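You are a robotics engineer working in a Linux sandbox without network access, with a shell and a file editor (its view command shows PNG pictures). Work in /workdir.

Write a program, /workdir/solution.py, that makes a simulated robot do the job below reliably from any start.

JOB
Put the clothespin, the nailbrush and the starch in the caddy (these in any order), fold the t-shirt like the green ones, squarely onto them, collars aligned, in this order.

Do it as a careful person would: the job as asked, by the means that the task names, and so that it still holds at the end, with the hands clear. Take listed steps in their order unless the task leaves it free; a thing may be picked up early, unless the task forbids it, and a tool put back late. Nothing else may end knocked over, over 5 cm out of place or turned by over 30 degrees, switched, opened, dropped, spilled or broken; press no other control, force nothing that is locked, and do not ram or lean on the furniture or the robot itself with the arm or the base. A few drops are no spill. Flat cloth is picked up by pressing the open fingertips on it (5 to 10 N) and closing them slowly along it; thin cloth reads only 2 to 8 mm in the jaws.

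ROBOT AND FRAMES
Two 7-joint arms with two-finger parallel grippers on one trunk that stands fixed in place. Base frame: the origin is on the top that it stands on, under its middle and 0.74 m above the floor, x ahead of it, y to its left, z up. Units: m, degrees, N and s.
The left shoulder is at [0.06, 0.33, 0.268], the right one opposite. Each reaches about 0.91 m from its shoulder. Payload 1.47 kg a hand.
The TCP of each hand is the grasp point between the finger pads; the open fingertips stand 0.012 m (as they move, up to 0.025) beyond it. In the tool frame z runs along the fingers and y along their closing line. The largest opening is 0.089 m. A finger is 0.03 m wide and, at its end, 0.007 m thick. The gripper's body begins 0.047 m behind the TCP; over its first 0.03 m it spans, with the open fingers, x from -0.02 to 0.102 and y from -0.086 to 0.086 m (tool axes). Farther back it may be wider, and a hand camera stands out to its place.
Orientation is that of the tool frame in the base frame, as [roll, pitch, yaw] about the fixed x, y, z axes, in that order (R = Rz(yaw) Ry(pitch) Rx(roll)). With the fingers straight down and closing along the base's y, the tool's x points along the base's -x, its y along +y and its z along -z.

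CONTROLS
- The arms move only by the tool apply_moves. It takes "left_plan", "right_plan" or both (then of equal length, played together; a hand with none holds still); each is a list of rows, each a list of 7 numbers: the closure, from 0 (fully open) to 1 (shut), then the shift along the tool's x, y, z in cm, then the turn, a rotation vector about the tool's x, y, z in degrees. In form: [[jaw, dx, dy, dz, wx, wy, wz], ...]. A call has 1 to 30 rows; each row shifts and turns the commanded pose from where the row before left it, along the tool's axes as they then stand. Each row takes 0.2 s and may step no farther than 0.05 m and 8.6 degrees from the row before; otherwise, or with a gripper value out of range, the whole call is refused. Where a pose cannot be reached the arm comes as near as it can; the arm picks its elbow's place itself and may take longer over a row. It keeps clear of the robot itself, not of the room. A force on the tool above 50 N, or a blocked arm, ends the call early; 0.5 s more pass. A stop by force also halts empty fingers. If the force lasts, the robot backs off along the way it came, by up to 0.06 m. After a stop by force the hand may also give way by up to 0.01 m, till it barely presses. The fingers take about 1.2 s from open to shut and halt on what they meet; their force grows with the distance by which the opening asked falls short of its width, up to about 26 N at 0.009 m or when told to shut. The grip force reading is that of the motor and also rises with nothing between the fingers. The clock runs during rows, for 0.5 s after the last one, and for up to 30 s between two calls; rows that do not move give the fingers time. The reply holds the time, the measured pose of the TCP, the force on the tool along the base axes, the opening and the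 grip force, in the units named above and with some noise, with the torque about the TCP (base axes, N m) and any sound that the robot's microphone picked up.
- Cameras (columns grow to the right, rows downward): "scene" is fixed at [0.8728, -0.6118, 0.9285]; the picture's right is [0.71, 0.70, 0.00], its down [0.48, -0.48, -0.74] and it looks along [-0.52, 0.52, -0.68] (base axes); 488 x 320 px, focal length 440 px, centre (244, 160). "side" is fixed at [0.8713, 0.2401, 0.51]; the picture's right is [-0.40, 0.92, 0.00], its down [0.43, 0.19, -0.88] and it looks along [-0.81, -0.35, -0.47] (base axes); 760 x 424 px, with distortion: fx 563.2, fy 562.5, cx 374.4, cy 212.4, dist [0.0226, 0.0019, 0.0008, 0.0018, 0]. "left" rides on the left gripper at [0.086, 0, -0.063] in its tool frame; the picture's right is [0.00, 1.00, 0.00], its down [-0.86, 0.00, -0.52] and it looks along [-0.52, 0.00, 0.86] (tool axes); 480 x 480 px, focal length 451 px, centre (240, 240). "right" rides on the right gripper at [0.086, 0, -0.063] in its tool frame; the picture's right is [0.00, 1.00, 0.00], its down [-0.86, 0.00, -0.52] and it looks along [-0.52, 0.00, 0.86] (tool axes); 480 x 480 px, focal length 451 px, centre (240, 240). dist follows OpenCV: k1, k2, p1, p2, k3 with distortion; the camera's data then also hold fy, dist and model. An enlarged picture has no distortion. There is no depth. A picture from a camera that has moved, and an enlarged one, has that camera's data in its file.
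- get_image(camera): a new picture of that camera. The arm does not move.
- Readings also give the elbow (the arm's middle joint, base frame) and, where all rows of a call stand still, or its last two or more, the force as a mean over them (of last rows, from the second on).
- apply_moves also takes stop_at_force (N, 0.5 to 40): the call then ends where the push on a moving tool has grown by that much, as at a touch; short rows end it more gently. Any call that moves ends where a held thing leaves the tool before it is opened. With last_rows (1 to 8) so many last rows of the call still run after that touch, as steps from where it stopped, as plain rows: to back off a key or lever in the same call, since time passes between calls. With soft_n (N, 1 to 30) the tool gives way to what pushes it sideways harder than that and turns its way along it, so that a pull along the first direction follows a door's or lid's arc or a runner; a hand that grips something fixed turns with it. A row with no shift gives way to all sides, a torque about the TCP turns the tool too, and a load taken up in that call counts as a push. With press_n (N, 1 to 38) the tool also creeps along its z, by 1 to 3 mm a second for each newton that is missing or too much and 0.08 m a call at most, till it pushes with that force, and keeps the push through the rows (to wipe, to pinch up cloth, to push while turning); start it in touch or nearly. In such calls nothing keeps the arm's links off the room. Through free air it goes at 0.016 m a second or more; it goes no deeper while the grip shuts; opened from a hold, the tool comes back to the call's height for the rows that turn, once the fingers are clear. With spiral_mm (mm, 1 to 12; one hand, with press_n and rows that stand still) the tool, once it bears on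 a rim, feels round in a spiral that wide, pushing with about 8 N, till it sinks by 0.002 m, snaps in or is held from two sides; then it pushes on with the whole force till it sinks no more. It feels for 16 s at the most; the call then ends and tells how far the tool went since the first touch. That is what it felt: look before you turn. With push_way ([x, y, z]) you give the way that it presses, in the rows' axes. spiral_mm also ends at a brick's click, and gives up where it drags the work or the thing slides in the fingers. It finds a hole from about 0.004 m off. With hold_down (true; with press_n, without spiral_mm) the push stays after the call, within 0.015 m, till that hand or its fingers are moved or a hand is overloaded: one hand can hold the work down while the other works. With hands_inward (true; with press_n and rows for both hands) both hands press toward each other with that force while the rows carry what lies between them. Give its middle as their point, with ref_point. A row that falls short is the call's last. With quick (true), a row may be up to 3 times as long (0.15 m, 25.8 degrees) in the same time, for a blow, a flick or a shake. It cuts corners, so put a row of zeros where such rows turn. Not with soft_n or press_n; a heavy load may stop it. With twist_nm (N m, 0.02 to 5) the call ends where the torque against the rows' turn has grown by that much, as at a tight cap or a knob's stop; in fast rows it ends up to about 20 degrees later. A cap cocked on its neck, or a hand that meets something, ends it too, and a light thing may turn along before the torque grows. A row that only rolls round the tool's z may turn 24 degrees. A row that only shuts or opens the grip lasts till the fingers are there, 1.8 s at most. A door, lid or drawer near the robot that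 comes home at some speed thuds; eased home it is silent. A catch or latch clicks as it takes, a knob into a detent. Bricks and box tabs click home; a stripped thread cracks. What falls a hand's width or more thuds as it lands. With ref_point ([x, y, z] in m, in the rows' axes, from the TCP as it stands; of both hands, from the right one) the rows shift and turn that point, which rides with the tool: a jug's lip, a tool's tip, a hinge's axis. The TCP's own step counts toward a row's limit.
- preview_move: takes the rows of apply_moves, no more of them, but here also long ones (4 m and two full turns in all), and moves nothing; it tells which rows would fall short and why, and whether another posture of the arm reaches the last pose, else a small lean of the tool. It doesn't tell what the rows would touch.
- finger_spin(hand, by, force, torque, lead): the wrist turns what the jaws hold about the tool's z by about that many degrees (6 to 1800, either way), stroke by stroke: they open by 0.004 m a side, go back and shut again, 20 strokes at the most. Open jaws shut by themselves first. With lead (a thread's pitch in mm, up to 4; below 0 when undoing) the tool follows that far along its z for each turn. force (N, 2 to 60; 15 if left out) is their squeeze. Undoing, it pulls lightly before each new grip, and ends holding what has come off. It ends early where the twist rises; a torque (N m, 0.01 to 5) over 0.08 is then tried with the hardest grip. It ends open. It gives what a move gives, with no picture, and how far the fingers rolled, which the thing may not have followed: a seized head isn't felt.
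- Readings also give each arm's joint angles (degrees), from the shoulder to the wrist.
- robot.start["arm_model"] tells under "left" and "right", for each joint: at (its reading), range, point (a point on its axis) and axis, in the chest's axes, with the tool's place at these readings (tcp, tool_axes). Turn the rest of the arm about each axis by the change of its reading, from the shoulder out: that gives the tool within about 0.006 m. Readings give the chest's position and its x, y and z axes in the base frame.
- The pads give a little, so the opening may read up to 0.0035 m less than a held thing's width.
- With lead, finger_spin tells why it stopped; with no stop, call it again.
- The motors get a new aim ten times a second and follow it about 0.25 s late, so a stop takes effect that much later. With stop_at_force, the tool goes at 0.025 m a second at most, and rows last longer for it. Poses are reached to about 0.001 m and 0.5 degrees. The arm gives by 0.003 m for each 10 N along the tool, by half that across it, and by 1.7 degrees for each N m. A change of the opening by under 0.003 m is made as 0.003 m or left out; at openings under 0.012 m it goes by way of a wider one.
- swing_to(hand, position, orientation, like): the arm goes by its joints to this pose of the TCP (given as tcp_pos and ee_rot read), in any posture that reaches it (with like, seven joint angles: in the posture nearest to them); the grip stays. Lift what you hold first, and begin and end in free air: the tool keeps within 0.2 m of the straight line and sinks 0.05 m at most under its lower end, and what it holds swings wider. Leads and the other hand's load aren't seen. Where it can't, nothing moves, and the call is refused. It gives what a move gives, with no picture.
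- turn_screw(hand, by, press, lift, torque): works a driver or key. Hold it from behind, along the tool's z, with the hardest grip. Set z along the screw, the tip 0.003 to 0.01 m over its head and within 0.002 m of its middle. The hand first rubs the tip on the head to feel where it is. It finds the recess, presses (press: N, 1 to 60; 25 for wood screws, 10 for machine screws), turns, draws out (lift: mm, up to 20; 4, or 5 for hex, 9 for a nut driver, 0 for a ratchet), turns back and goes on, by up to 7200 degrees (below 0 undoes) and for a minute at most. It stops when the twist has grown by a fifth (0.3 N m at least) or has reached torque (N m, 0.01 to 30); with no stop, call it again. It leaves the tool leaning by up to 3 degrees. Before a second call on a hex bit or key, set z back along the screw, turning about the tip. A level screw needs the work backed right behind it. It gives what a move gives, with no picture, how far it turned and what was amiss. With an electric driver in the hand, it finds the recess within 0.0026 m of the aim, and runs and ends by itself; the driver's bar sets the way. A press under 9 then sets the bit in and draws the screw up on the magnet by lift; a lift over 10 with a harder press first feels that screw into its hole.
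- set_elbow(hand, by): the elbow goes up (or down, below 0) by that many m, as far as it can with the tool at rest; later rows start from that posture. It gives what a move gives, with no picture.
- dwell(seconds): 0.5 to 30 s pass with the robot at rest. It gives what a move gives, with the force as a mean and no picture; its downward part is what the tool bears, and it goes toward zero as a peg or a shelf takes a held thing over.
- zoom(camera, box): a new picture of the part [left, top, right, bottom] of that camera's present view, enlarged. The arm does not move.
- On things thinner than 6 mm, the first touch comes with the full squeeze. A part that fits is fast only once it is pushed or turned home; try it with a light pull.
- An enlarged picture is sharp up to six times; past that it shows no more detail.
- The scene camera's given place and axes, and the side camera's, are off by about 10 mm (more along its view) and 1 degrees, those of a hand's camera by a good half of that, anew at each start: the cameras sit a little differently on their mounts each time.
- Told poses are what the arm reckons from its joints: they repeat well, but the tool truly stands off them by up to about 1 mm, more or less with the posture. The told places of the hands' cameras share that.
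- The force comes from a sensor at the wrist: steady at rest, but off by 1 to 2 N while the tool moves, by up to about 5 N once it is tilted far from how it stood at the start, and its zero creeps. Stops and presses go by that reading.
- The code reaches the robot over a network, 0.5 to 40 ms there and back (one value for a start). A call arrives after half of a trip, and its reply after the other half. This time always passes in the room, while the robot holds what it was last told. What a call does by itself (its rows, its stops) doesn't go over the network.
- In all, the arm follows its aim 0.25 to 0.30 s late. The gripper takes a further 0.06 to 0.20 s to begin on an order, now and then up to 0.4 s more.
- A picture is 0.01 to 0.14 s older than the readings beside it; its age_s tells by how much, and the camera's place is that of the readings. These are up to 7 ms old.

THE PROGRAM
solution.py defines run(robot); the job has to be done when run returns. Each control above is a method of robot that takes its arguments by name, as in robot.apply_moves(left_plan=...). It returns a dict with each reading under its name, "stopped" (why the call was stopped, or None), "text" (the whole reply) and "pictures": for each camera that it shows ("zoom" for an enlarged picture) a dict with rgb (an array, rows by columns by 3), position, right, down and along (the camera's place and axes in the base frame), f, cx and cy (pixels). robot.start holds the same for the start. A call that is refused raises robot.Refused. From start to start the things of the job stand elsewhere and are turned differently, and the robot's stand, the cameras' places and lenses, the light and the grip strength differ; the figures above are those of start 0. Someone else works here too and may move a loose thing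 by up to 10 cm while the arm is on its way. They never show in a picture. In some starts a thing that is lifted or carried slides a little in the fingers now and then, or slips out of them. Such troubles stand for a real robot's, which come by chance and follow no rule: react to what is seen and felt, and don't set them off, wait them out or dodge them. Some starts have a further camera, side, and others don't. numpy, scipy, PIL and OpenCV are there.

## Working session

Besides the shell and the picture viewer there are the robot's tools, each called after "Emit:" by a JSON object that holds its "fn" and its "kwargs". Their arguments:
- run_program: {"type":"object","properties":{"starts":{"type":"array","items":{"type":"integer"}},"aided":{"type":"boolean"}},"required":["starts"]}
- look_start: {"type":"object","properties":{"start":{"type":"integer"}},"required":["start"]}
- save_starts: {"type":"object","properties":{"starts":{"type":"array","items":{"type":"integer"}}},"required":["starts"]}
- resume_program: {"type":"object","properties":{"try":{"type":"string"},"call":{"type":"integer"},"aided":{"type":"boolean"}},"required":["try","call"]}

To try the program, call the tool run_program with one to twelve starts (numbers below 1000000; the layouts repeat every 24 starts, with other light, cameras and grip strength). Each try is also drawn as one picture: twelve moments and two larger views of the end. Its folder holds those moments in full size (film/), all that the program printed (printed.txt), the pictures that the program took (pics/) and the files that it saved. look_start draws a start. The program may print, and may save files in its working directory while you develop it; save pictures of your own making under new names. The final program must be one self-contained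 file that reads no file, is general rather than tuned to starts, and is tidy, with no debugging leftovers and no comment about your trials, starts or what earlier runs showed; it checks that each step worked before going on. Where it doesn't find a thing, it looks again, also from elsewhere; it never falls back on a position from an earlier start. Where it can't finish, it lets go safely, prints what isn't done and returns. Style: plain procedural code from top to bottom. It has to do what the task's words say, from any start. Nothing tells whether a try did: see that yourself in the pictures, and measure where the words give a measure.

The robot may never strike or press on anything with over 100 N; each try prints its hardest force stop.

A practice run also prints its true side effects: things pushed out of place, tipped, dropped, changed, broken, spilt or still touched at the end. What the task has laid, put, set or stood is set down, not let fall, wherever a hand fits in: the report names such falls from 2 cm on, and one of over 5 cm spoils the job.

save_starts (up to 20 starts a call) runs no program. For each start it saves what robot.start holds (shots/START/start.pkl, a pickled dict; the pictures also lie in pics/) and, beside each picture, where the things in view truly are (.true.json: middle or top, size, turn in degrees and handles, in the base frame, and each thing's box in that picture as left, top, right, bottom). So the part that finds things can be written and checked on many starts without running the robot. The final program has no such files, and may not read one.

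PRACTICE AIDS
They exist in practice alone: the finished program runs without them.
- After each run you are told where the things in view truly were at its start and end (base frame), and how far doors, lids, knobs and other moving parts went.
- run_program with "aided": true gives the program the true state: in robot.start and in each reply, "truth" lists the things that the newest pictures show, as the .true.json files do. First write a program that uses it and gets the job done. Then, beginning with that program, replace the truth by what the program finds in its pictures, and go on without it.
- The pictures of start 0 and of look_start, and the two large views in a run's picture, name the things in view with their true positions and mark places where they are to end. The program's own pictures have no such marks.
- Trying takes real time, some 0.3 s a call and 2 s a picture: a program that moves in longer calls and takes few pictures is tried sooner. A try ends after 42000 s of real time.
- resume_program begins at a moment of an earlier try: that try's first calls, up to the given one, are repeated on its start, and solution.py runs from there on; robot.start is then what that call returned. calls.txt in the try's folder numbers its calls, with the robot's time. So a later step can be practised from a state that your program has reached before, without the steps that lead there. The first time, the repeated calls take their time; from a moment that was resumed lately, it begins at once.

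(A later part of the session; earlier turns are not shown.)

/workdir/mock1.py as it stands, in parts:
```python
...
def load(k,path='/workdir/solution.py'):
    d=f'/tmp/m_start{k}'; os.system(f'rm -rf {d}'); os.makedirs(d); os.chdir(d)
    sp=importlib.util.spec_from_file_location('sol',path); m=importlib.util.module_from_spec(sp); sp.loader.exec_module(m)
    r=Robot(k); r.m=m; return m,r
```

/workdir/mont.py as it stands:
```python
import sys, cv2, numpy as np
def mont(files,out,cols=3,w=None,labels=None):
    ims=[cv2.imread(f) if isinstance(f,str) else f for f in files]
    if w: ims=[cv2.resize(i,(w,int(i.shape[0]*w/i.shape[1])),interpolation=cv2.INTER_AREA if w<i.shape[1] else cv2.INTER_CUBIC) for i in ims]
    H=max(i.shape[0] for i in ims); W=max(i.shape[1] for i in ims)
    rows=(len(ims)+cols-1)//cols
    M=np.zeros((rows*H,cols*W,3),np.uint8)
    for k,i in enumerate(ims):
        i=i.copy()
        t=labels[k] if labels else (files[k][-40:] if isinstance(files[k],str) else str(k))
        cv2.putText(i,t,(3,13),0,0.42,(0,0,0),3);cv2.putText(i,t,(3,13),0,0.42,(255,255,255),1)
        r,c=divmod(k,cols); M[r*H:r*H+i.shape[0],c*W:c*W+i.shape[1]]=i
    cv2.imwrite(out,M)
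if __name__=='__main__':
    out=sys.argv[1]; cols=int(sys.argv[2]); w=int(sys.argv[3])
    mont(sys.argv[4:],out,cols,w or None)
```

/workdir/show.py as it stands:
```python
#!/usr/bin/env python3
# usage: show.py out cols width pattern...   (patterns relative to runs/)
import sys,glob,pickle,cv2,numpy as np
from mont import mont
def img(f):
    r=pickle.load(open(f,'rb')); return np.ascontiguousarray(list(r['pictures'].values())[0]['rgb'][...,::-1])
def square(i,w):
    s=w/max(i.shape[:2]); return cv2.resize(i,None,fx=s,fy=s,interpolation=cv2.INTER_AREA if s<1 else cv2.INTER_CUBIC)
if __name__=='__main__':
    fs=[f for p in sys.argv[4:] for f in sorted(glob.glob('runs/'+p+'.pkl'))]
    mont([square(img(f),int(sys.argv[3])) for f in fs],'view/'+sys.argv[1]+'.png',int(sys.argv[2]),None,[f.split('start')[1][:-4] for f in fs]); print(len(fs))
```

View /workdir/view/a.png

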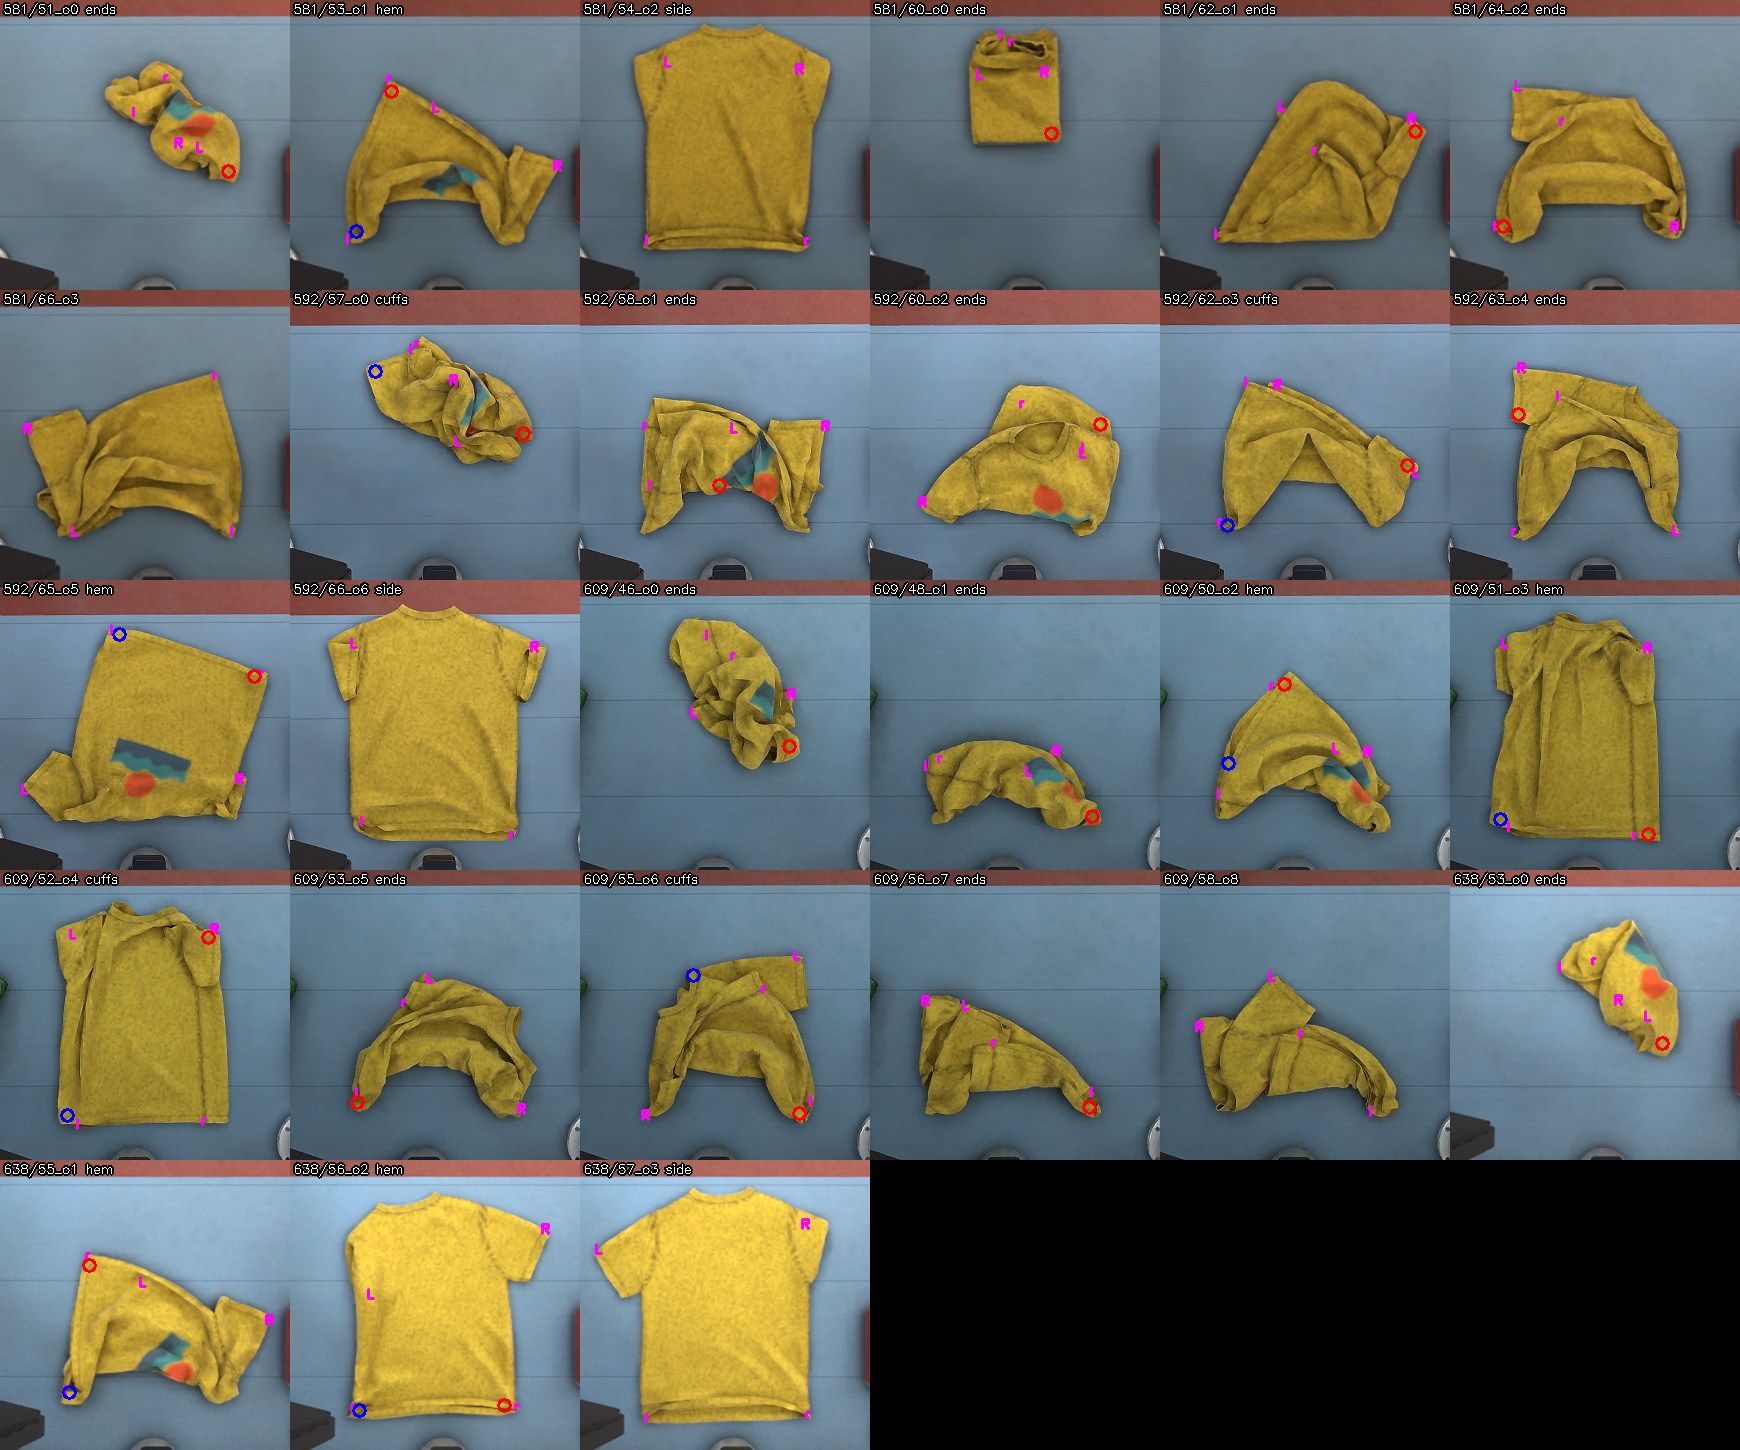

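```bash
cd /workdir && ls runs/014_start581/*.pkl | sed 's/.*\///' | tr '\n' ' '; python3 - <<'E'
import pickle,glob
for f in sorted(glob.glob('runs/014_start581/*s[ci]*e.pkl')):
    r=pickle.load(open(f,'rb')); p=list(r['pictures'].values())[0]; print(f,list(r['pictures']),p['rgb'].shape,{k:v for k,v in p.items() if k!='rgb'})
E
./show.py a 2 800 '014_start581/3[56]_*' '014_start581/4[45]_*'
```

```text
01_survey_left.pkl 02_survey_right.pkl 03_survey_left.pkl 04_survey_right.pkl 05_survey_left.pkl 06_survey_right.pkl 07_survey_left.pkl 08_survey_right.pkl 09_survey_left.pkl 10_survey_right.pkl 11_survey_left.pkl 12_items_right.pkl 13_items_right.pkl 14_items_right.pkl 15_items_right.pkl 16_items_right.pkl 17_items_right.pkl 18_items_right.pkl 19_items_right.pkl 20_items_right.pkl 21_items_right.pkl 22_items_right.pkl 23_items_right.pkl 24_items_right.pkl 25_room_right.pkl 26_room_right.pkl 27_room_right.pkl 28_o0_left.pkl 29_ends0_left.pkl 30_o1_left.pkl 31_o2_left.pkl 32_side1_left.pkl 33_side2_left.pkl 34_cross_left.pkl 35_cross_scene.pkl 36_cross_side.pkl 37_dock_left.pkl 38_dock_left.pkl 39_dock_left.pkl 40_dock_left.pkl 41_lay_overscene.pkl 42_lay_overside.pkl 43_lay_left.pkl 44_lay_resscene.pkl 45_lay_resside.pkl 46_undo_left.pkl 47_undo_left.pkl 48_undo_left.pkl 49_undo_left.pkl 50_undo_left.pkl 51_o0_left.pkl 52_ends0_left.pkl 53_o1_left.pkl 54_o2_left.pkl 55_side1_left.pkl 56_side2_left.pkl 57_cross_left.pkl 58_undo_left.pkl 59_undo_left.pkl 60_o0_left.pkl 61_ends0_left.pkl 62_o1_left.pkl 63_ends1_left.pkl 64_o2_left.pkl 65_ends2_left.pkl 66_o3_left.pkl runs/014_start581/35_cross_scene.pkl ['zoom'] (320, 488, 3) {'position': array([0.7874, 0.1624, 0.716 ]), 'right': array([-0.3675,  0.93  ,  0.    ]), 'down': array([ 0.6443,  0.2546, -0.7212]), 'along': array([-0.6707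, -0.2651, -0.6928]), 'f': 1003.9, 'cx': 206.4, 'cy': -56.5, 'age_s': 0.037}
runs/014_start581/36_cross_side.pkl ['zoom'] (422, 760, 3) {'position': array([ 0.7861, -0.53  ,  0.4231]), 'right': array([0.6697, 0.7426, 0.    ]), 'down': array([ 0.3009, -0.2713, -0.9143]), 'along': array([-0.6789,  0.6123, -0.4051]), 'f': 966.8, 'cx': 185.7, 'cy': 92.9, 'age_s': 0.045}
runs/014_start581/41_lay_overscene.pkl ['zoom'] (320, 488, 3) {'position': array([0.7874, 0.1624, 0.716 ]), 'right': array([-0.3675,  0.93  ,  0.    ]), 'down': array([ 0.6443,  0.2546, -0.7212]), 'along': array([-0.6707, -0.2651, -0.6928]), 'f': 632.1, 'cx': 126.5, 'cy': 83.0, 'age_s': 0.045}
runs/014_start581/42_lay_overside.pkl ['zoom'] (422, 760, 3) {'position': array([ 0.7861, -0.53  ,  0.4231]), 'right': array([0.6697, 0.7426, 0.    ]), 'down': array([ 0.3009, -0.2713, -0.9143]), 'along': array([-0.6789,  0.6123, -0.4051]), 'f': 1001.9, 'cx': 76.7, 'cy': 363.0, 'age_s': 0.03}
runs/014_start581/44_lay_resscene.pkl ['zoom'] (320, 488, 3) {'position': array([0.7874, 0.1624, 0.716 ]), 'right': array([-0.3675,  0.93  ,  0.    ]), 'down': array([ 0.6443,  0.2546, -0.7212]), 'along': array([-0.6707, -0.2651, -0.6928]), 'f': 1224.8, 'cx': -212.4, 'cy': -139.3, 'age_s': 0.026}
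runs/014_start581/45_lay_resside.pkl ['zoom'] (422, 760, 3) {'position': array([ 0.7861, -0.53  ,  0.4231]), 'right': array([0.6697, 0.7426, 0.    ]), 'down': array([ 0.3009, -0.2713, -0.9143]), 'along': array([-0.6789,  0.6123, -0.4051]), 'f': 1165.7, 'cx': -70.8, 'cy': 209.5, 'age_s': 0.035}
4
```

View /workdir/view/a.png

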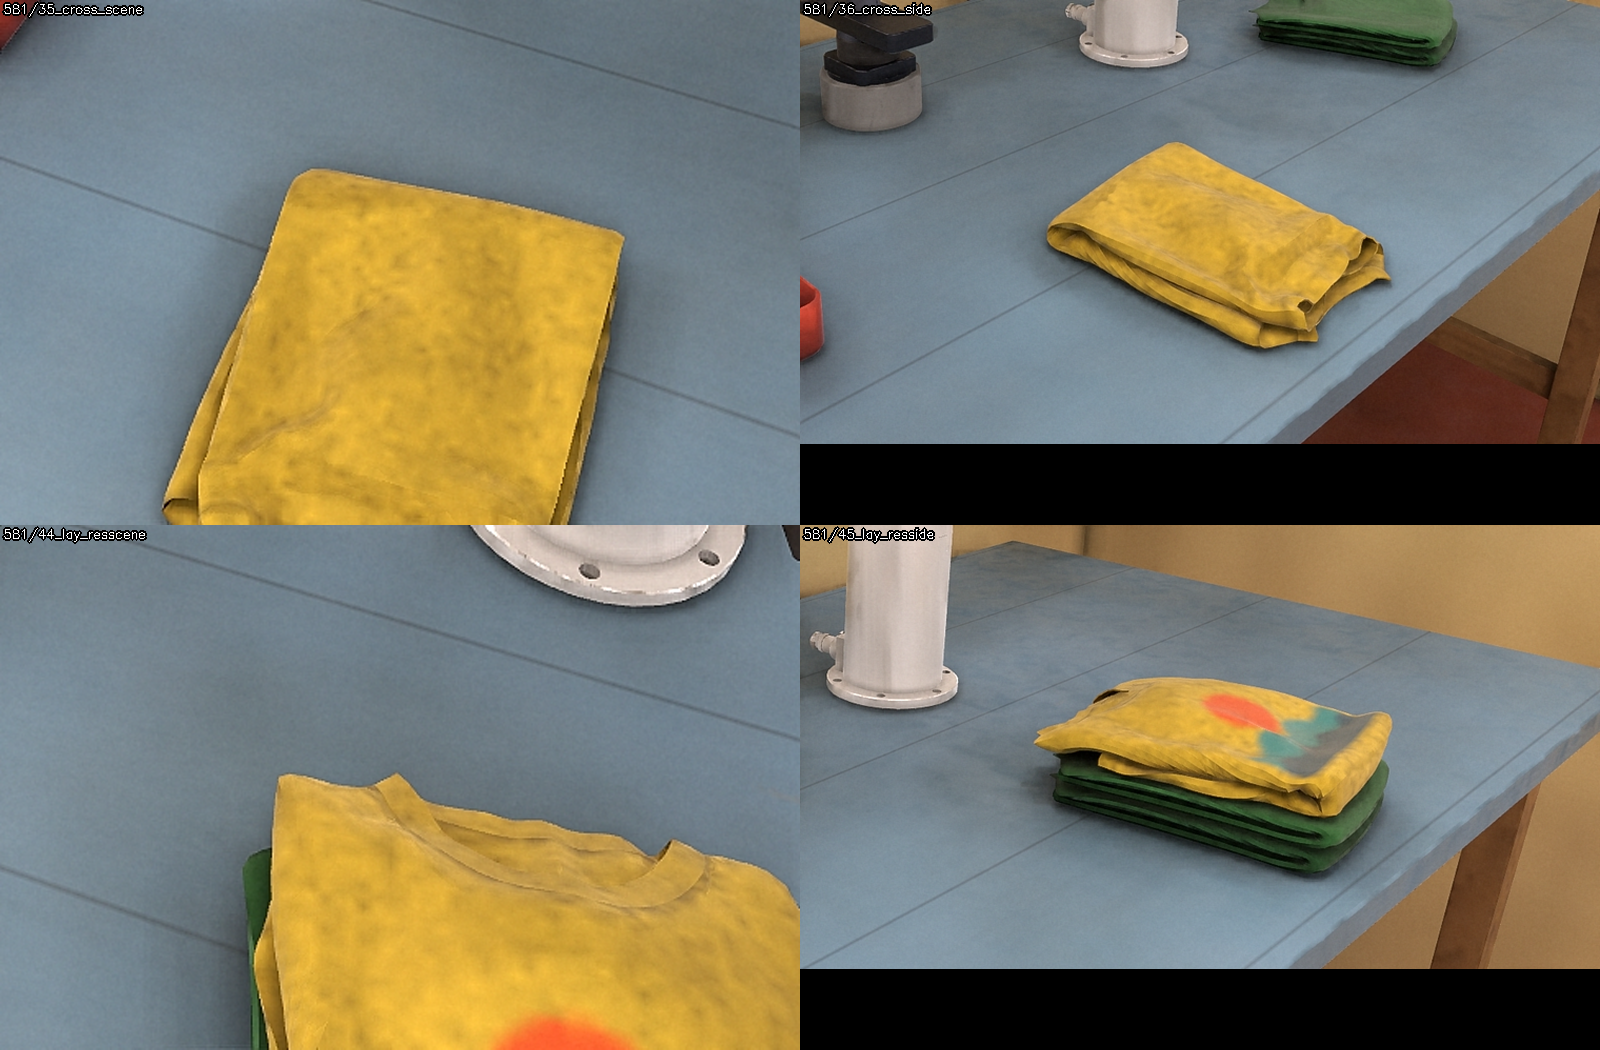

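```bash
cd /workdir && for s in 599 621 581 638; do echo == $s; grep -E "^  \[undo\]|NOTDONE" runs/014_start$s/log.txt | cut -c1-170 | sed -n 1,16p; done; echo; grep -E -B6 "NOTDONE a move" runs/014_start592/log.txt | cut -c1-520 | head -24
```

```text
== 599
  [undo] rows 2 t 353.4 real 6 l [0.375, 0.25, 0.44] [271, -1, 31] F[0.0, 0.0, 0.9] o0.0884 g0.0 e0.03 
  [undo] rows 2 t 358.8 real 17 r [0.401, -0.449, 0.28] [240, 0, 0] F[0.6, -0.7, 0.7] o0.0884 g0.2 e-0.01 
  [undo] rows 1 t 367.1 real 27 l [0.324, 0.284, 0.186] [240, 0, 0] F[0.5, -0.3, 0.7] o0.0496 g0.0 e-0.09 
  [undo] rows 3 t 368.3 real 16 l [0.324, 0.285, 0.075] [240, 0, 0] F[0.0, -0.1, 0.3] o0.0496 g0.1 e-0.05 
  [undo] rows 3 t 370.9 real 117 l [0.324, 0.284, 0.065] [240, 0, 0] F[0.0, 0.0, 0.8] o0.0 g20.6 e-0.04 
  [undo] rows 4 t 372.8 real 74 l [0.324, 0.284, 0.174] [240, 0, 0] F[0.2, -0.1, 0.3] o0.026 g0.0 e-0.09 
NOTDONE a pinch missed the cloth
  [undo] rows 2 t 373.8 real 3 l [0.324, 0.285, 0.234] [240, 0, 0] F[0.1, 0.2, 0.6] o0.026 g0.1 e-0.09 
  [undo] rows 1 t 378.2 real 13 l [0.4, 0.45, 0.22] [120, 0, 0] F[0.2, -0.4, 0.6] o0.0888 g0.0 e-0.01 
  [undo] rows 2 t 379.1 real 3 r [0.4, -0.45, 0.28] [240, 0, 0] F[0.6, -0.6, 0.6] o0.0884 g0.0 e-0.01 
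  [undo] rows 1 t 388.9 real 32 l [0.323, 0.296, 0.185] [240, 0, 0] F[-0.1, 0.2, 0.8] o0.05 g0.0 e-0.09 
  [undo] rows 3 t 390.1 real 14 l [0.32, 0.295, 0.074] [240, 0, 0] F[-0.2, -0.2, 0.5] o0.05 g0.1 e-0.05 
  [undo] rows 3 t 396.0 real 308 l [0.321, 0.295, 0.048] [240, 0, 0] F[-1.1, -0.2, 4.6] o0.0 g16.2 e-0.02 
  [undo] rows 4 t 398.0 real 122 l [0.32, 0.295, 0.157] [240, 0, 0] F[-0.2, -0.5, 0.2] o0.026 g0.1 e-0.09 
NOTDONE a pinch missed the cloth
  [undo] rows 2 t 399.0 real 7 l [0.32, 0.295, 0.217] [240, 0, 0] F[0.1, 0.0, 1.0] o0.026 g0.1 e-0.09 
== 621
  [undo] rows 2 t 317.5 real 6 l [0.371, 0.257, 0.44] [272, -1, 31] F[1.2, -0.6, -0.5] o0.0883 g0.0 e0.03 
  [undo] rows 2 t 322.8 real 16 r [0.398, -0.45, 0.28] [240, 0, 0] F[0.7, -0.3, 0.6] o0.0883 g0.1 e-0.01 
  [undo] rows 1 t 333.3 real 35 l [0.323, 0.289, 0.185] [240, 0, 0] F[-0.4, 0.3, -0.4] o0.0497 g0.0 e-0.09 
  [undo] rows 3 t 334.4 real 14 l [0.323, 0.287, 0.076] [240, 0, 0] F[-0.4, 0.3, 0.2] o0.0497 g0.1 e-0.05 
  [undo] rows 3 t 336.4 real 106 l [0.323, 0.287, 0.065] [240, 0, 0] F[-0.2, 0.4, -0.3] o0.0 g18.1 e-0.04 
  [undo] rows 4 t 338.1 real 85 l [0.323, 0.287, 0.174] [240, 0, 0] F[0.0, 0.3, -0.1] o0.0259 g0.0 e-0.09 
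NOTDONE a pinch missed the cloth
  [undo] rows 2 t 339.1 real 4 l [0.323, 0.287, 0.235] [240, 0, 0] F[-0.5, 0.6, -0.3] o0.0259 g0.0 e-0.09 
  [undo] rows 1 t 343.4 real 12 l [0.4, 0.45, 0.22] [120, 0, 0] F[-0.2, 0.4, -0.1] o0.0883 g0.0 e-0.01 
  [undo] rows 2 t 344.3 real 3 r [0.4, -0.45, 0.28] [240, 0, 0] F[0.6, -0.1, 0.2] o0.0883 g0.1 e-0.01 
  [undo] rows 1 t 354.1 real 33 l [0.322, 0.287, 0.185] [240, 0, 0] F[0.0, 0.5, -0.4] o0.0497 g0.0 e-0.09 
  [undo] rows 3 t 355.4 real 11 l [0.321, 0.289, 0.075] [240, 0, 0] F[-0.3, 0.5, 0.2] o0.0497 g0.0 e-0.05 
  [undo] rows 3 t 357.3 real 75 l [0.321, 0.289, 0.068] [240, 0, 0] F[-0.3, 0.6, -0.2] o0.0 g17.0 e-0.05 
  [undo] rows 4 t 359.2 real 69 l [0.322, 0.289, 0.178] [240, 0, 0] F[-0.1, 0.5, -0.4] o0.0259 g0.0 e-0.09 
NOTDONE a pinch missed the cloth
  [undo] rows 2 t 360.2 real 3 l [0.321, 0.289, 0.238] [240, 0, 0] F[-0.1, 0.3, -0.1] o0.0259 g0.1 e-0.09 
== 581
  [undo] rows 2 t 382.8 real 7 l [0.399, 0.291, 0.441] [278, -5, 30] F[0.0, -0.1, -0.2] o0.0886 g0.1 e0.05 
  [undo] rows 2 t 388.2 real 18 r [0.399, -0.45, 0.281] [240, 0, 0] F[-0.1, 0.1, 0.4] o0.0889 g0.1 e-0.01 
  [undo] rows 1 t 396.6 real 28 l [0.34, 0.318, 0.185] [240, 0, 0] F[0.1, -0.1, -0.1] o0.0504 g0.0 e-0.07 
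  [undo] rows 3 t 397.8 real 16 l [0.342, 0.317, 0.075] [240, 0, 0] F[-0.1, -0.5, -0.4] o0.0504 g0.0 e-0.02 
  [undo] rows 3 t 401.0 real 234 l [0.342, 0.316, 0.058] [240, 0, 0] F[-0.9, -0.4, 4.8] o0.0065 g22.3 e-0.01 
  [undo] rows 6 t 402.8 real 122 l [0.341, 0.319, 0.447] [240, 0, 0] F[0.1, 0.0, -0.6] o0.0061 g21.3 e-0.02 
  [undo] rows 2 t 403.8 real 51 r [0.4, -0.45, 0.281] [240, 0, 0] F[-0.3, 0.1, 0.4] o0.0889 g0.1 e-0.01 
  [undo] rows 6 t 406.6 real 151 l [0.398, 0.056, 0.45] [240, 0, 0] F[0.2, -0.1, -0.7] o0.0061 g21.0 e0.06 
  [undo] rows 10 t 410.0 real 162 l [0.297, -0.085, 0.06] [240, 0, 0] F[0.2, 0.0, -0.1] o0.0061 g21.1 e-0.04 
  [undo] rows 4 t 412.6 real 76 l [0.297, -0.085, 0.169] [240, 0, 0] F[0.2, -0.3, 0.3] o0.0259 g0.0 e-0.04 
  [undo] rows 1 t 419.1 real 19 l [0.336, 0.074, 0.54] [90, 0, -31] F[0.2, -0.4, 0.1] o0.0889 g0.0 e0.02 
  [undo] rows 1 t 425.3 real 20 l [0.466, 0.195, 0.128] [104, 0, 0] F[0.1, -0.3, -0.1] o0.0698 g0.1 e0.10 
  [undo] rows 2 t 426.2 real 3 l [0.465, 0.195, 0.048] [104, 0, 0] F[-0.1, 0.2, -0.2] o0.0698 g0.1 e0.14 
  [undo] rows 2 t 428.8 real 8 l [0.466, 0.194, -0.002] [105, 0, 0] F[0.2, -0.3, -0.1] o0.0698 g0.0 e0.18 
  [undo] rows 21 t 433.6 real 28 l [0.309, 0.469, -0.002] [105, 0, 0] F[0.4, -1.1, 0.3] o0.0698 g0.0 e0.07 
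  [undo] rows 1 t 434.4 real 3 l [0.322, 0.447, 0.002] [105, 0, 0] F[0.1, -0.2, -0.2] o0.0698 g0.1 e0.07 
== 638
  [undo] rows 2 t 366.8 real 8 l [0.393, 0.276, 0.44] [275, -3, 31] F[-1.0, -1.1, 0.1] o0.0884 g0.1 e0.05 
  [undo] rows 2 t 372.2 real 16 r [0.4, -0.45, 0.28] [240, 0, 0] F[0.3, 0.1, -0.1] o0.0887 g0.0 e-0.01 
  [undo] rows 1 t 380.7 real 26 l [0.36, 0.274, 0.184] [240, 0, 0] F[0.0, -0.1, 0.0] o0.0496 g0.1 e-0.06 
  [undo] rows 3 t 382.1 real 26 l [0.358, 0.276, 0.075] [240, 0, 0] F[0.3, 0.0, 0.3] o0.0496 g0.2 e-0.00 
  [undo] rows 3 t 388.0 real 473 l [0.36, 0.276, 0.056] [240, 0, 0] F[-0.3, -0.2, 5.8] o0.0067 g10.3 e0.02 
  [undo] rows 6 t 390.6 real 120 l [0.36, 0.274, 0.448] [240, 0, 0] F[0.4, -0.1, -0.7] o0.0061 g8.0 e-0.02 
  [undo] rows 2 t 391.6 real 40 r [0.4, -0.449, 0.28] [240, 0, 0] F[0.2, -0.2, -0.2] o0.0887 g0.1 e-0.01 
  [undo] rows 5 t 395.0 real 114 l [0.398, 0.056, 0.449] [240, 0, 0] F[0.2, 0.0, -0.7] o0.0061 g7.9 e0.09 
  [undo] rows 10 t 397.6 real 113 l [0.3, -0.085, 0.061] [240, 0, 0] F[0.0, 0.1, 0.4] o0.0061 g7.7 e0.02 
  [undo] rows 4 t 399.3 real 67 l [0.299, -0.086, 0.171] [240, 0, 0] F[-0.1, -0.2, 0.3] o0.0261 g0.0 e0.03 
  [undo] rows 1 t 406.1 real 23 l [0.338, 0.074, 0.54] [90, 0, -31] F[1.3, 0.9, -0.4] o0.0884 g0.1 e0.02 
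  [undo] rows 1 t 411.5 real 18 l [0.411, 0.165, 0.128] [84, 0, 0] F[0.2, -0.1, 0.0] o0.0705 g0.0 e0.06 
  [undo] rows 2 t 412.5 real 3 l [0.411, 0.165, 0.049] [83, 0, 0] F[0.0, -0.2, 0.0] o0.0705 g0.1 e0.11 
  [undo] rows 2 t 415.1 real 8 l [0.41, 0.166, -0.002] [83, 0, 0] F[0.0, -0.1, 0.1] o0.0705 g0.0 e0.15 
  [undo] rows 17 t 419.1 real 22 l [0.374, 0.419, -0.001] [83, 0, 0] F[0.4, -0.4, -0.1] o0.0705 g0.2 e0.11 
  [undo] rows 1 t 419.8 real 3 l [0.377, 0.393, 0.002] [83, 0, 0] F[0.1, 0.1, 0.0] o0.0705 g0.0 e0.11 

corner [ 0.006 -0.059]
  swung left [ 78. -10.   0. 110.   0.  80. 133.] [37.5, -49.1, 41.5, 160.7, 50.3, 61.1, 99.6] 275.7  [ 0.    -0.001 -0.     0.149 -0.186  0.006]
  [cross] rows 1 t 277.0 real 16 l [0.073, 0.022, 0.121] [236, -8, -12] F[0.3, 0.0, 0.2] o0.0411 g1.7 e-0.11 
  swung right [ 73. -10.   0. 110.   0.  80. 122.] [35.5, -63.8, 37.2, 167.1, 50.1, 74.5, 87.8] 280.9  [-0.    -0.    -0.    -0.111 -0.184  0.105]
  [cross] rows 1 t 282.2 real 17 r [0.075, -0.074, 0.122] [132, -10, 11] F[-0.4, 0.1, 0.5] o0.0336 g0.0 e-0.15 
  [cross] rows 3 t 283.8 real 15 l [0.074, 0.022, 0.046] [236, -8, -12] F[0.3, 0.1, 0.0] o0.0336 g0.0 e-0.06 r [0.075, -0.073, 0.011] [132, -10, 11] F[-0.7, 0.0, 0.7] o0.0336 g0.1 e0.01  left hand out of reach, approached as far as the arm can: row 3 (row 3: the arm would meet the robot's body; short by 0.034 m and 0.0 degrees)
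NOTDONE a move ended early (out of reach)
--
corner [ 0.009 -0.059]
  swung left [ 77. -10.   0. 110.   0.  80. 133.] [37.5, -48.6, 40.9, 160.7, 49.7, 60.9, 99.1] 300.2  [ 0.    -0.    -0.001 -0.051 -0.172  0.118]
  [cross] rows 1 t 301.5 real 16 l [0.077, 0.022, 0.123] [235, -8, -12] F[0.1, 0.1, 0.2] o0.0339 g0.1 e-0.11 
  swung right [ 72. -10.   0. 110.   0.  80. 121.] [35.3, -63.3, 37.2, 166.9, 49.7, 74.0, 87.6] 305.4  [-0.     0.    -0.001 -0.025  0.071 -0.071]
  [cross] rows 1 t 306.7 real 17 r [0.078, -0.074, 0.122] [132, -10, 11] F[-0.5, -0.1, 0.2] o0.0336 g0.0 e-0.15 
  [cross] rows 3 t 308.4 real 15 l [0.076, 0.022, 0.042] [235, -8, -12] F[0.2, 0.3, 0.1] o0.0339 g0.0 e-0.06 r [0.078, -0.074, 0.011] [132, -10, 11] F[-0.4, 0.1, 0.3] o0.0336 g0.1 e0.01  left hand out of reach, approached as far as the arm can: row 3 (row 3: the arm would meet the robot's body; short by 0.031 m and 0.0 degrees)
NOTDONE a move ended early (out of reach)
```

```bash
cd /workdir && for d in runs/014_start{592,638,655,659,668} runs/013_start{133,158,185,210,28,286,56,82}; do echo "== $d"; grep -E "^pile|^push|^fault" $d/log.txt | sed -E "s/\{'name.*'centre': (\[[^]]*\]).*'yaw': ([-0-9.]+).*/ \1 \2/" | cut -c1-170; done
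```

```text
== runs/014_start592
pile [  0.394   0.657 208.04 ] [0.298 0.606] 0.003  [0.296, 0.614, 0.01] 115.0
pile [  0.394   0.656 208.318] [0.298 0.604] 0.002  [0.296, 0.614, 0.01] 115.0
push [ 0.073 -0.307] 75 0.3
pile now [0.37  0.297] 203.8 aim [0.371 0.298] [([0.369, 0.296, 0.031], 114.0), ([0.369, 0.302, 0.01], 111.0)]
fault the t-shirt's edges are off the pile's
pile [  0.47    0.342 204.358] [0.37  0.297] 0.006  [0.369, 0.302, 0.01] 111.0
push [-0.062  0.309] 257 0.3
pile now [0.296 0.595] 204.5 aim [0.308 0.606] [([0.295, 0.596, 0.031], 114.0), ([0.294, 0.599, 0.01], 113.0)]
pile [  0.394   0.641 204.782] [0.296 0.595] 0.007  [0.294, 0.599, 0.01] 113.0
push [ 0.091 -0.302] 82 0.2
pile now [0.382 0.294] 199.2 aim [0.386 0.293] [([0.382, 0.293, 0.031], 108.0), ([0.38, 0.294, 0.01], 108.0)]
fault the t-shirt's edges are off the pile's
push [-0.088  0.302] 267 0.3
pile now [0.293 0.567] 200.0 aim [0.294 0.596] [([0.284, 0.579, 0.031], 109.0), ([0.301, 0.554, 0.01], 110.0)]
push [-0.009  0.029] 267 0.2
pile now [0.279 0.606] 200.6 aim [0.285 0.596] [([0.272, 0.618, 0.031], 109.0), ([0.288, 0.593, 0.01], 110.0)]
== runs/014_start638
pile [  0.313   0.563 167.966] [0.206 0.585] 0.001  [0.207, 0.596, 0.01] 75.0
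pile [  0.312   0.565 168.346] [0.206 0.587] 0.002  [0.207, 0.596, 0.01] 75.0
push [ 0.149 -0.02 ] 184 2.4
pile now [0.362 0.576] 174.7 aim [0.354 0.567] [([0.36, 0.576, 0.031], 84.0), ([0.356, 0.59, 0.01], 82.0)]
push [ 0.024 -0.269] 100 0.3
pile now [0.39  0.305] 181.2 aim [0.386 0.307] [([0.388, 0.307, 0.031], 91.0), ([0.383, 0.311, 0.01], 89.0)]
fault the t-shirt's edges are off the pile's
pile [  0.499   0.309 181.416] [0.39  0.307] 0.006  [0.383, 0.311, 0.01] 89.0
push [-0.033  0.223] 277 0.5
pile now [0.38  0.525] 171.6 aim [0.357 0.529] [([0.378, 0.525, 0.031], 81.0), ([0.373, 0.534, 0.01], 80.0)]
push [-0.168  0.063] 348 0.4
pile now [0.21  0.588] 169.9 aim [0.211 0.588] [([0.209, 0.588, 0.031], 79.0), ([0.206, 0.595, 0.01], 79.0)]
pile [  0.318   0.569 170.064] [0.211 0.588] 0.007  [0.206, 0.595, 0.01] 79.0
push [ 0.132 -0.03 ] 177 2.2
pile now [0.349 0.566] 174.6 aim [0.342 0.558] [([0.347, 0.568, 0.031], 84.0), ([0.343, 0.573, 0.01], 84.0)]
push [ 0.024 -0.269] 100 0.3
pile now [0.374 0.297] 180.1 aim [0.373 0.297] [([0.373, 0.298, 0.031], 89.0), ([0.368, 0.3, 0.01], 89.0)]
fault the t-shirt's collar is not in the middle
push [-0.028  0.223] 277 0.4
pile now [0.365 0.515] 170.6 aim [0.346 0.52 ] [([0.369, 0.507, 0.031], 81.0), ([0.365, 0.513, 0.01], 82.0)]
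push [-0.154  0.058] 349 0.2
pile now [0.21 0.58] 165.6 aim [0.211 0.573] [([0.214, 0.572, 0.031], 77.0), ([0.211, 0.578, 0.01], 78.0)]
== runs/014_start655
pile [  0.466   0.495 175.031] [0.357 0.504] 0.002  [0.356, 0.516, 0.01] 82.0
pile [  0.465   0.496 175.125] [0.357 0.505] 0.002  [0.356, 0.516, 0.01] 82.0
push [ 0.018 -0.209] 100 0.3
pile now [0.381 0.292] 181.8 aim [0.375 0.296] [([0.378, 0.294, 0.031], 92.0), ([0.378, 0.299, 0.01], 90.0)]
fault None
push [-0.032  0.208] 277 0.4
pile now [0.365 0.489] 164.7 aim [0.349 0.5  ] [([0.368, 0.489, 0.031], 82.0), ([0.37, 0.501, 0.01], 80.0)]
== runs/014_start659
pile [  0.417   0.564 148.053] [0.325 0.622] 0.002  [0.331, 0.625, 0.01] 55.0
pile [  0.417   0.565 148.016] [0.325 0.623] 0.002  [0.331, 0.625, 0.01] 55.0
push [-0.044 -0.19 ] 109 1.2
pile now [0.284 0.428] 156.2 aim [0.281 0.433] [([0.282, 0.43, 0.031], 66.0), ([0.288, 0.429, 0.01], 63.0)]
push [ 0.098 -0.069] 169 0.3
pile now [0.391 0.369] 165.8 aim [0.382 0.36 ] [([0.39, 0.371, 0.031], 76.0), ([0.388, 0.378, 0.01], 73.0)]
push [-0.005 -0.03 ] 94 0.2
pile now [0.395 0.335] 173.3 aim [0.385 0.34 ] [([0.394, 0.336, 0.031], 83.0), ([0.391, 0.347, 0.01], 80.0)]
fault the t-shirt's edges are off the pile's
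push [-0.002  0.255] 277 0.8
pile now [0.414 0.578] 166.3 aim [0.393 0.59 ] [([0.41, 0.576, 0.031], 76.0), ([0.409, 0.583, 0.01], 72.0)]
push [-0.084  0.033] 352 0.2
pile now [0.341 0.614] 164.0 aim [0.331 0.611] [([0.338, 0.612, 0.031], 73.0), ([0.338, 0.615, 0.01], 70.0)]
== runs/014_start668
pile [  0.482   0.558 156.57 ] [0.382 0.602] 0.002  [0.387, 0.603, 0.01] 64.0
pile [  0.482   0.558 156.441] [0.382 0.602] 0.001  [0.387, 0.603, 0.01] 64.0
push [-0.024 -0.299] 109 3.1
pile now [0.355 0.303] 164.8 aim [0.358 0.302] [([0.354, 0.305, 0.031], 75.0), ([0.359, 0.308, 0.01], 72.0)]
push [-0.006 -0.029] 94 1.1
pile now [0.357 0.271] 172.1 aim [0.349 0.274] [([0.357, 0.272, 0.031], 82.0), ([0.36, 0.28, 0.01], 79.0)]
push [0.015 0.043] 259 0.3
pile now [0.367 0.311] 174.9 aim [0.372 0.313] [([0.365, 0.312, 0.031], 84.0), ([0.367, 0.317, 0.01], 83.0)]
fault the t-shirt's collar is not in the middle
push [0.03  0.283] 269 0.3
pile now [0.412 0.593] 163.3 aim [0.397 0.595] [([0.411, 0.586, 0.031], 75.0), ([0.414, 0.59, 0.01], 74.0)]
push [-0.027  0.013] 352 0.3
pile now [0.384 0.617] 160.4 aim [0.385 0.605] [([0.383, 0.608, 0.031], 71.0), ([0.385, 0.609, 0.01], 69.0)]
== runs/013_start133
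pile [  0.396   0.637 196.726] [0.292 0.606] 0.001  [0.288, 0.608, 0.01] 104.0
pile [  0.396   0.638 196.829] [0.292 0.606] 0.001  [0.288, 0.608, 0.01] 104.0
push [ 0.086 -0.303] 89 0.2
pile now [0.369 0.299] 192.6 aim [0.377 0.303] [([0.367, 0.3, 0.031], 102.0), ([0.365, 0.298, 0.01], 100.0)]
fault None
push [-0.081  0.305] 272 0.4
pile now [0.29  0.588] 195.3 aim [0.288 0.603] [([0.291, 0.593, 0.031], 101.0), ([0.29, 0.578, 0.01], 102.0)]
== runs/013_start158
pile [  0.313   0.561 167.704] [0.206 0.584] 0.002  [0.207, 0.596, 0.01] 75.0
pile [  0.313   0.565 168.458] [0.206 0.587] 0.002  [0.207, 0.596, 0.01] 75.0
push [ 0.149 -0.02 ] 184 1.8
pile now [0.364 0.579] 175.5 aim [0.355 0.567] [([0.361, 0.578, 0.031], 85.0), ([0.357, 0.592, 0.01], 83.0)]
push [ 0.025 -0.284] 100 0.2
pile now [0.391 0.291] 181.2 aim [0.389 0.295] [([0.389, 0.294, 0.031], 91.0), ([0.383, 0.298, 0.01], 89.0)]
fault None
push [-0.034  0.238] 277 0.4
pile now [0.368 0.521] 173.2 aim [0.356 0.528] [([0.376, 0.517, 0.031], 82.0), ([0.372, 0.529, 0.01], 80.0)]
push [-0.155  0.058] 346 0.2
pile now [0.207 0.581] 171.1 aim [0.213 0.579] [([0.217, 0.577, 0.031], 80.0), ([0.215, 0.588, 0.01], 79.0)]
== runs/013_start185
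pile [  0.331   0.495 156.914] [0.231 0.537] 0.002  [0.234, 0.539, 0.01] 64.0
pile [  0.331   0.496 157.331] [0.23  0.538] 0.001  [0.234, 0.539, 0.01] 64.0
push [ 0.162 -0.108] 169 0.7
pile now [0.403 0.447] 164.9 aim [0.392 0.43 ] [([0.402, 0.446, 0.031], 75.0), ([0.401, 0.456, 0.01], 71.0)]
push [-0.02  -0.103] 94 0.2
pile now [0.396 0.338] 175.0 aim [0.383 0.344] [([0.395, 0.338, 0.031], 84.0), ([0.392, 0.352, 0.01], 81.0)]
fault it is not square
push [0.02  0.088] 262 2.0
pile now [0.413 0.421] 166.3 aim [0.417 0.426] [([0.423, 0.416, 0.031], 77.0), ([0.419, 0.424, 0.01], 74.0)]
push [-0.184  0.101] 345 0.2
pile now [0.222 0.528] 163.1 aim [0.229 0.522] [([0.233, 0.523, 0.031], 74.0), ([0.231, 0.526, 0.01], 72.0)]
== runs/013_start210
pile [  0.393   0.46  161.71 ] [0.289 0.494] 0.001  [0.293, 0.5, 0.01] 69.0
pile [  0.394   0.462 162.314] [0.29  0.496] 0.001  [0.293, 0.5, 0.01] 69.0
push [ 0.102 -0.025] 184 1.3
pile now [0.4   0.479] 168.6 aim [0.392 0.471] [([0.399, 0.479, 0.031], 78.0), ([0.396, 0.491, 0.01], 76.0)]
push [-0.019 -0.149] 94 0.2
pile now [0.39  0.328] 176.5 aim [0.381 0.331] [([0.389, 0.327, 0.031], 86.0), ([0.384, 0.338, 0.01], 84.0)]
fault its collar is not in the middle
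push [0.021 0.103] 262 0.7
pile now [0.413 0.425] 165.6 aim [0.411 0.431] [([0.419, 0.419, 0.031], 77.0), ([0.415, 0.428, 0.01], 75.0)]
push [-0.121  0.061] 348 0.2
pile now [0.292 0.491] 162.6 aim [0.293 0.485] [([0.298, 0.485, 0.031], 74.0), ([0.296, 0.491, 0.01], 72.0)]
== runs/013_start28
pile [  0.302   0.51  171.024] [0.194 0.527] 0.002  [0.196, 0.539, 0.01] 78.0
pile [  0.302   0.509 171.03 ] [0.194 0.526] 0.002  [0.196, 0.539, 0.01] 78.0
push [ 0.134 -0.012] 184 0.8
pile now [0.336 0.527] 178.0 aim [0.329 0.514] [([0.335, 0.527, 0.031], 87.0), ([0.329, 0.538, 0.01], 85.0)]
push [ 0.051 -0.219] 105 0.2
pile now [0.384 0.305] 181.9 aim [0.386 0.308] [([0.382, 0.306, 0.031], 91.0), ([0.377, 0.31, 0.01], 89.0)]
fault None
push [-0.026  0.163] 277 2.9
pile now [0.368 0.456] 176.9 aim [0.358 0.468] [([0.375, 0.457, 0.031], 83.0), ([0.371, 0.469, 0.01], 81.0)]
push [-0.171  0.056] 345 0.2
pile now [0.194 0.511] 177.6 aim [0.196 0.511] [([0.201, 0.512, 0.031], 83.0), ([0.198, 0.522, 0.01], 81.0)]
== runs/013_start286
pile [  0.364   0.564 204.571] [0.265 0.518] 0.002  [0.263, 0.523, 0.01] 112.0
pile [  0.365   0.563 204.762] [0.266 0.517] 0.001  [0.263, 0.523, 0.01] 112.0
push [ 0.126 -0.204] 97 0.2
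pile now [0.381 0.309] 200.5 aim [0.392 0.313] [([0.379, 0.306, 0.031], 110.0), ([0.378, 0.31, 0.01], 108.0)]
fault None
push [-0.119  0.208] 279 0.2
pile now [0.257 0.507] 199.8 aim [0.261 0.517] [([0.267, 0.509, 0.031], 115.0), ([0.268, 0.511, 0.01], 114.0)]
== runs/013_start56
pile [  0.385   0.657 200.268] [0.283 0.62 ] 0.003  [0.28, 0.622, 0.01] 108.0
pile [  0.384   0.658 200.821] [0.282 0.62 ] 0.001  [0.28, 0.622, 0.01] 108.0
push [ 0.107 -0.296] 89 0.2
pile now [0.379 0.319] 196.7 aim [0.389 0.323] [([0.376, 0.318, 0.031], 106.0), ([0.374, 0.318, 0.01], 104.0)]
fault it is not square
push [-0.102  0.298] 272 0.2
pile now [0.265 0.609] 200.5 aim [0.278 0.617] [([0.277, 0.608, 0.031], 108.0), ([0.275, 0.605, 0.01], 107.0)]
== runs/013_start82
pile [  0.442   0.588 196.281] [0.337 0.558] 0.001  [0.334, 0.558, 0.01] 103.0
pile [  0.442   0.587 195.725] [0.337 0.558] 0.001  [0.334, 0.558, 0.01] 103.0
push [ 0.034 -0.253] 82 0.2
pile now [0.365 0.302] 191.7 aim [0.371 0.305] [([0.364, 0.303, 0.031], 102.0), ([0.362, 0.301, 0.01], 99.0)]
fault None
push [-0.03   0.253] 265 0.2
pile now [0.323 0.542] 187.2 aim [0.336 0.556] [([0.332, 0.544, 0.031], 100.0), ([0.336, 0.525, 0.01], 99.0)]
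```

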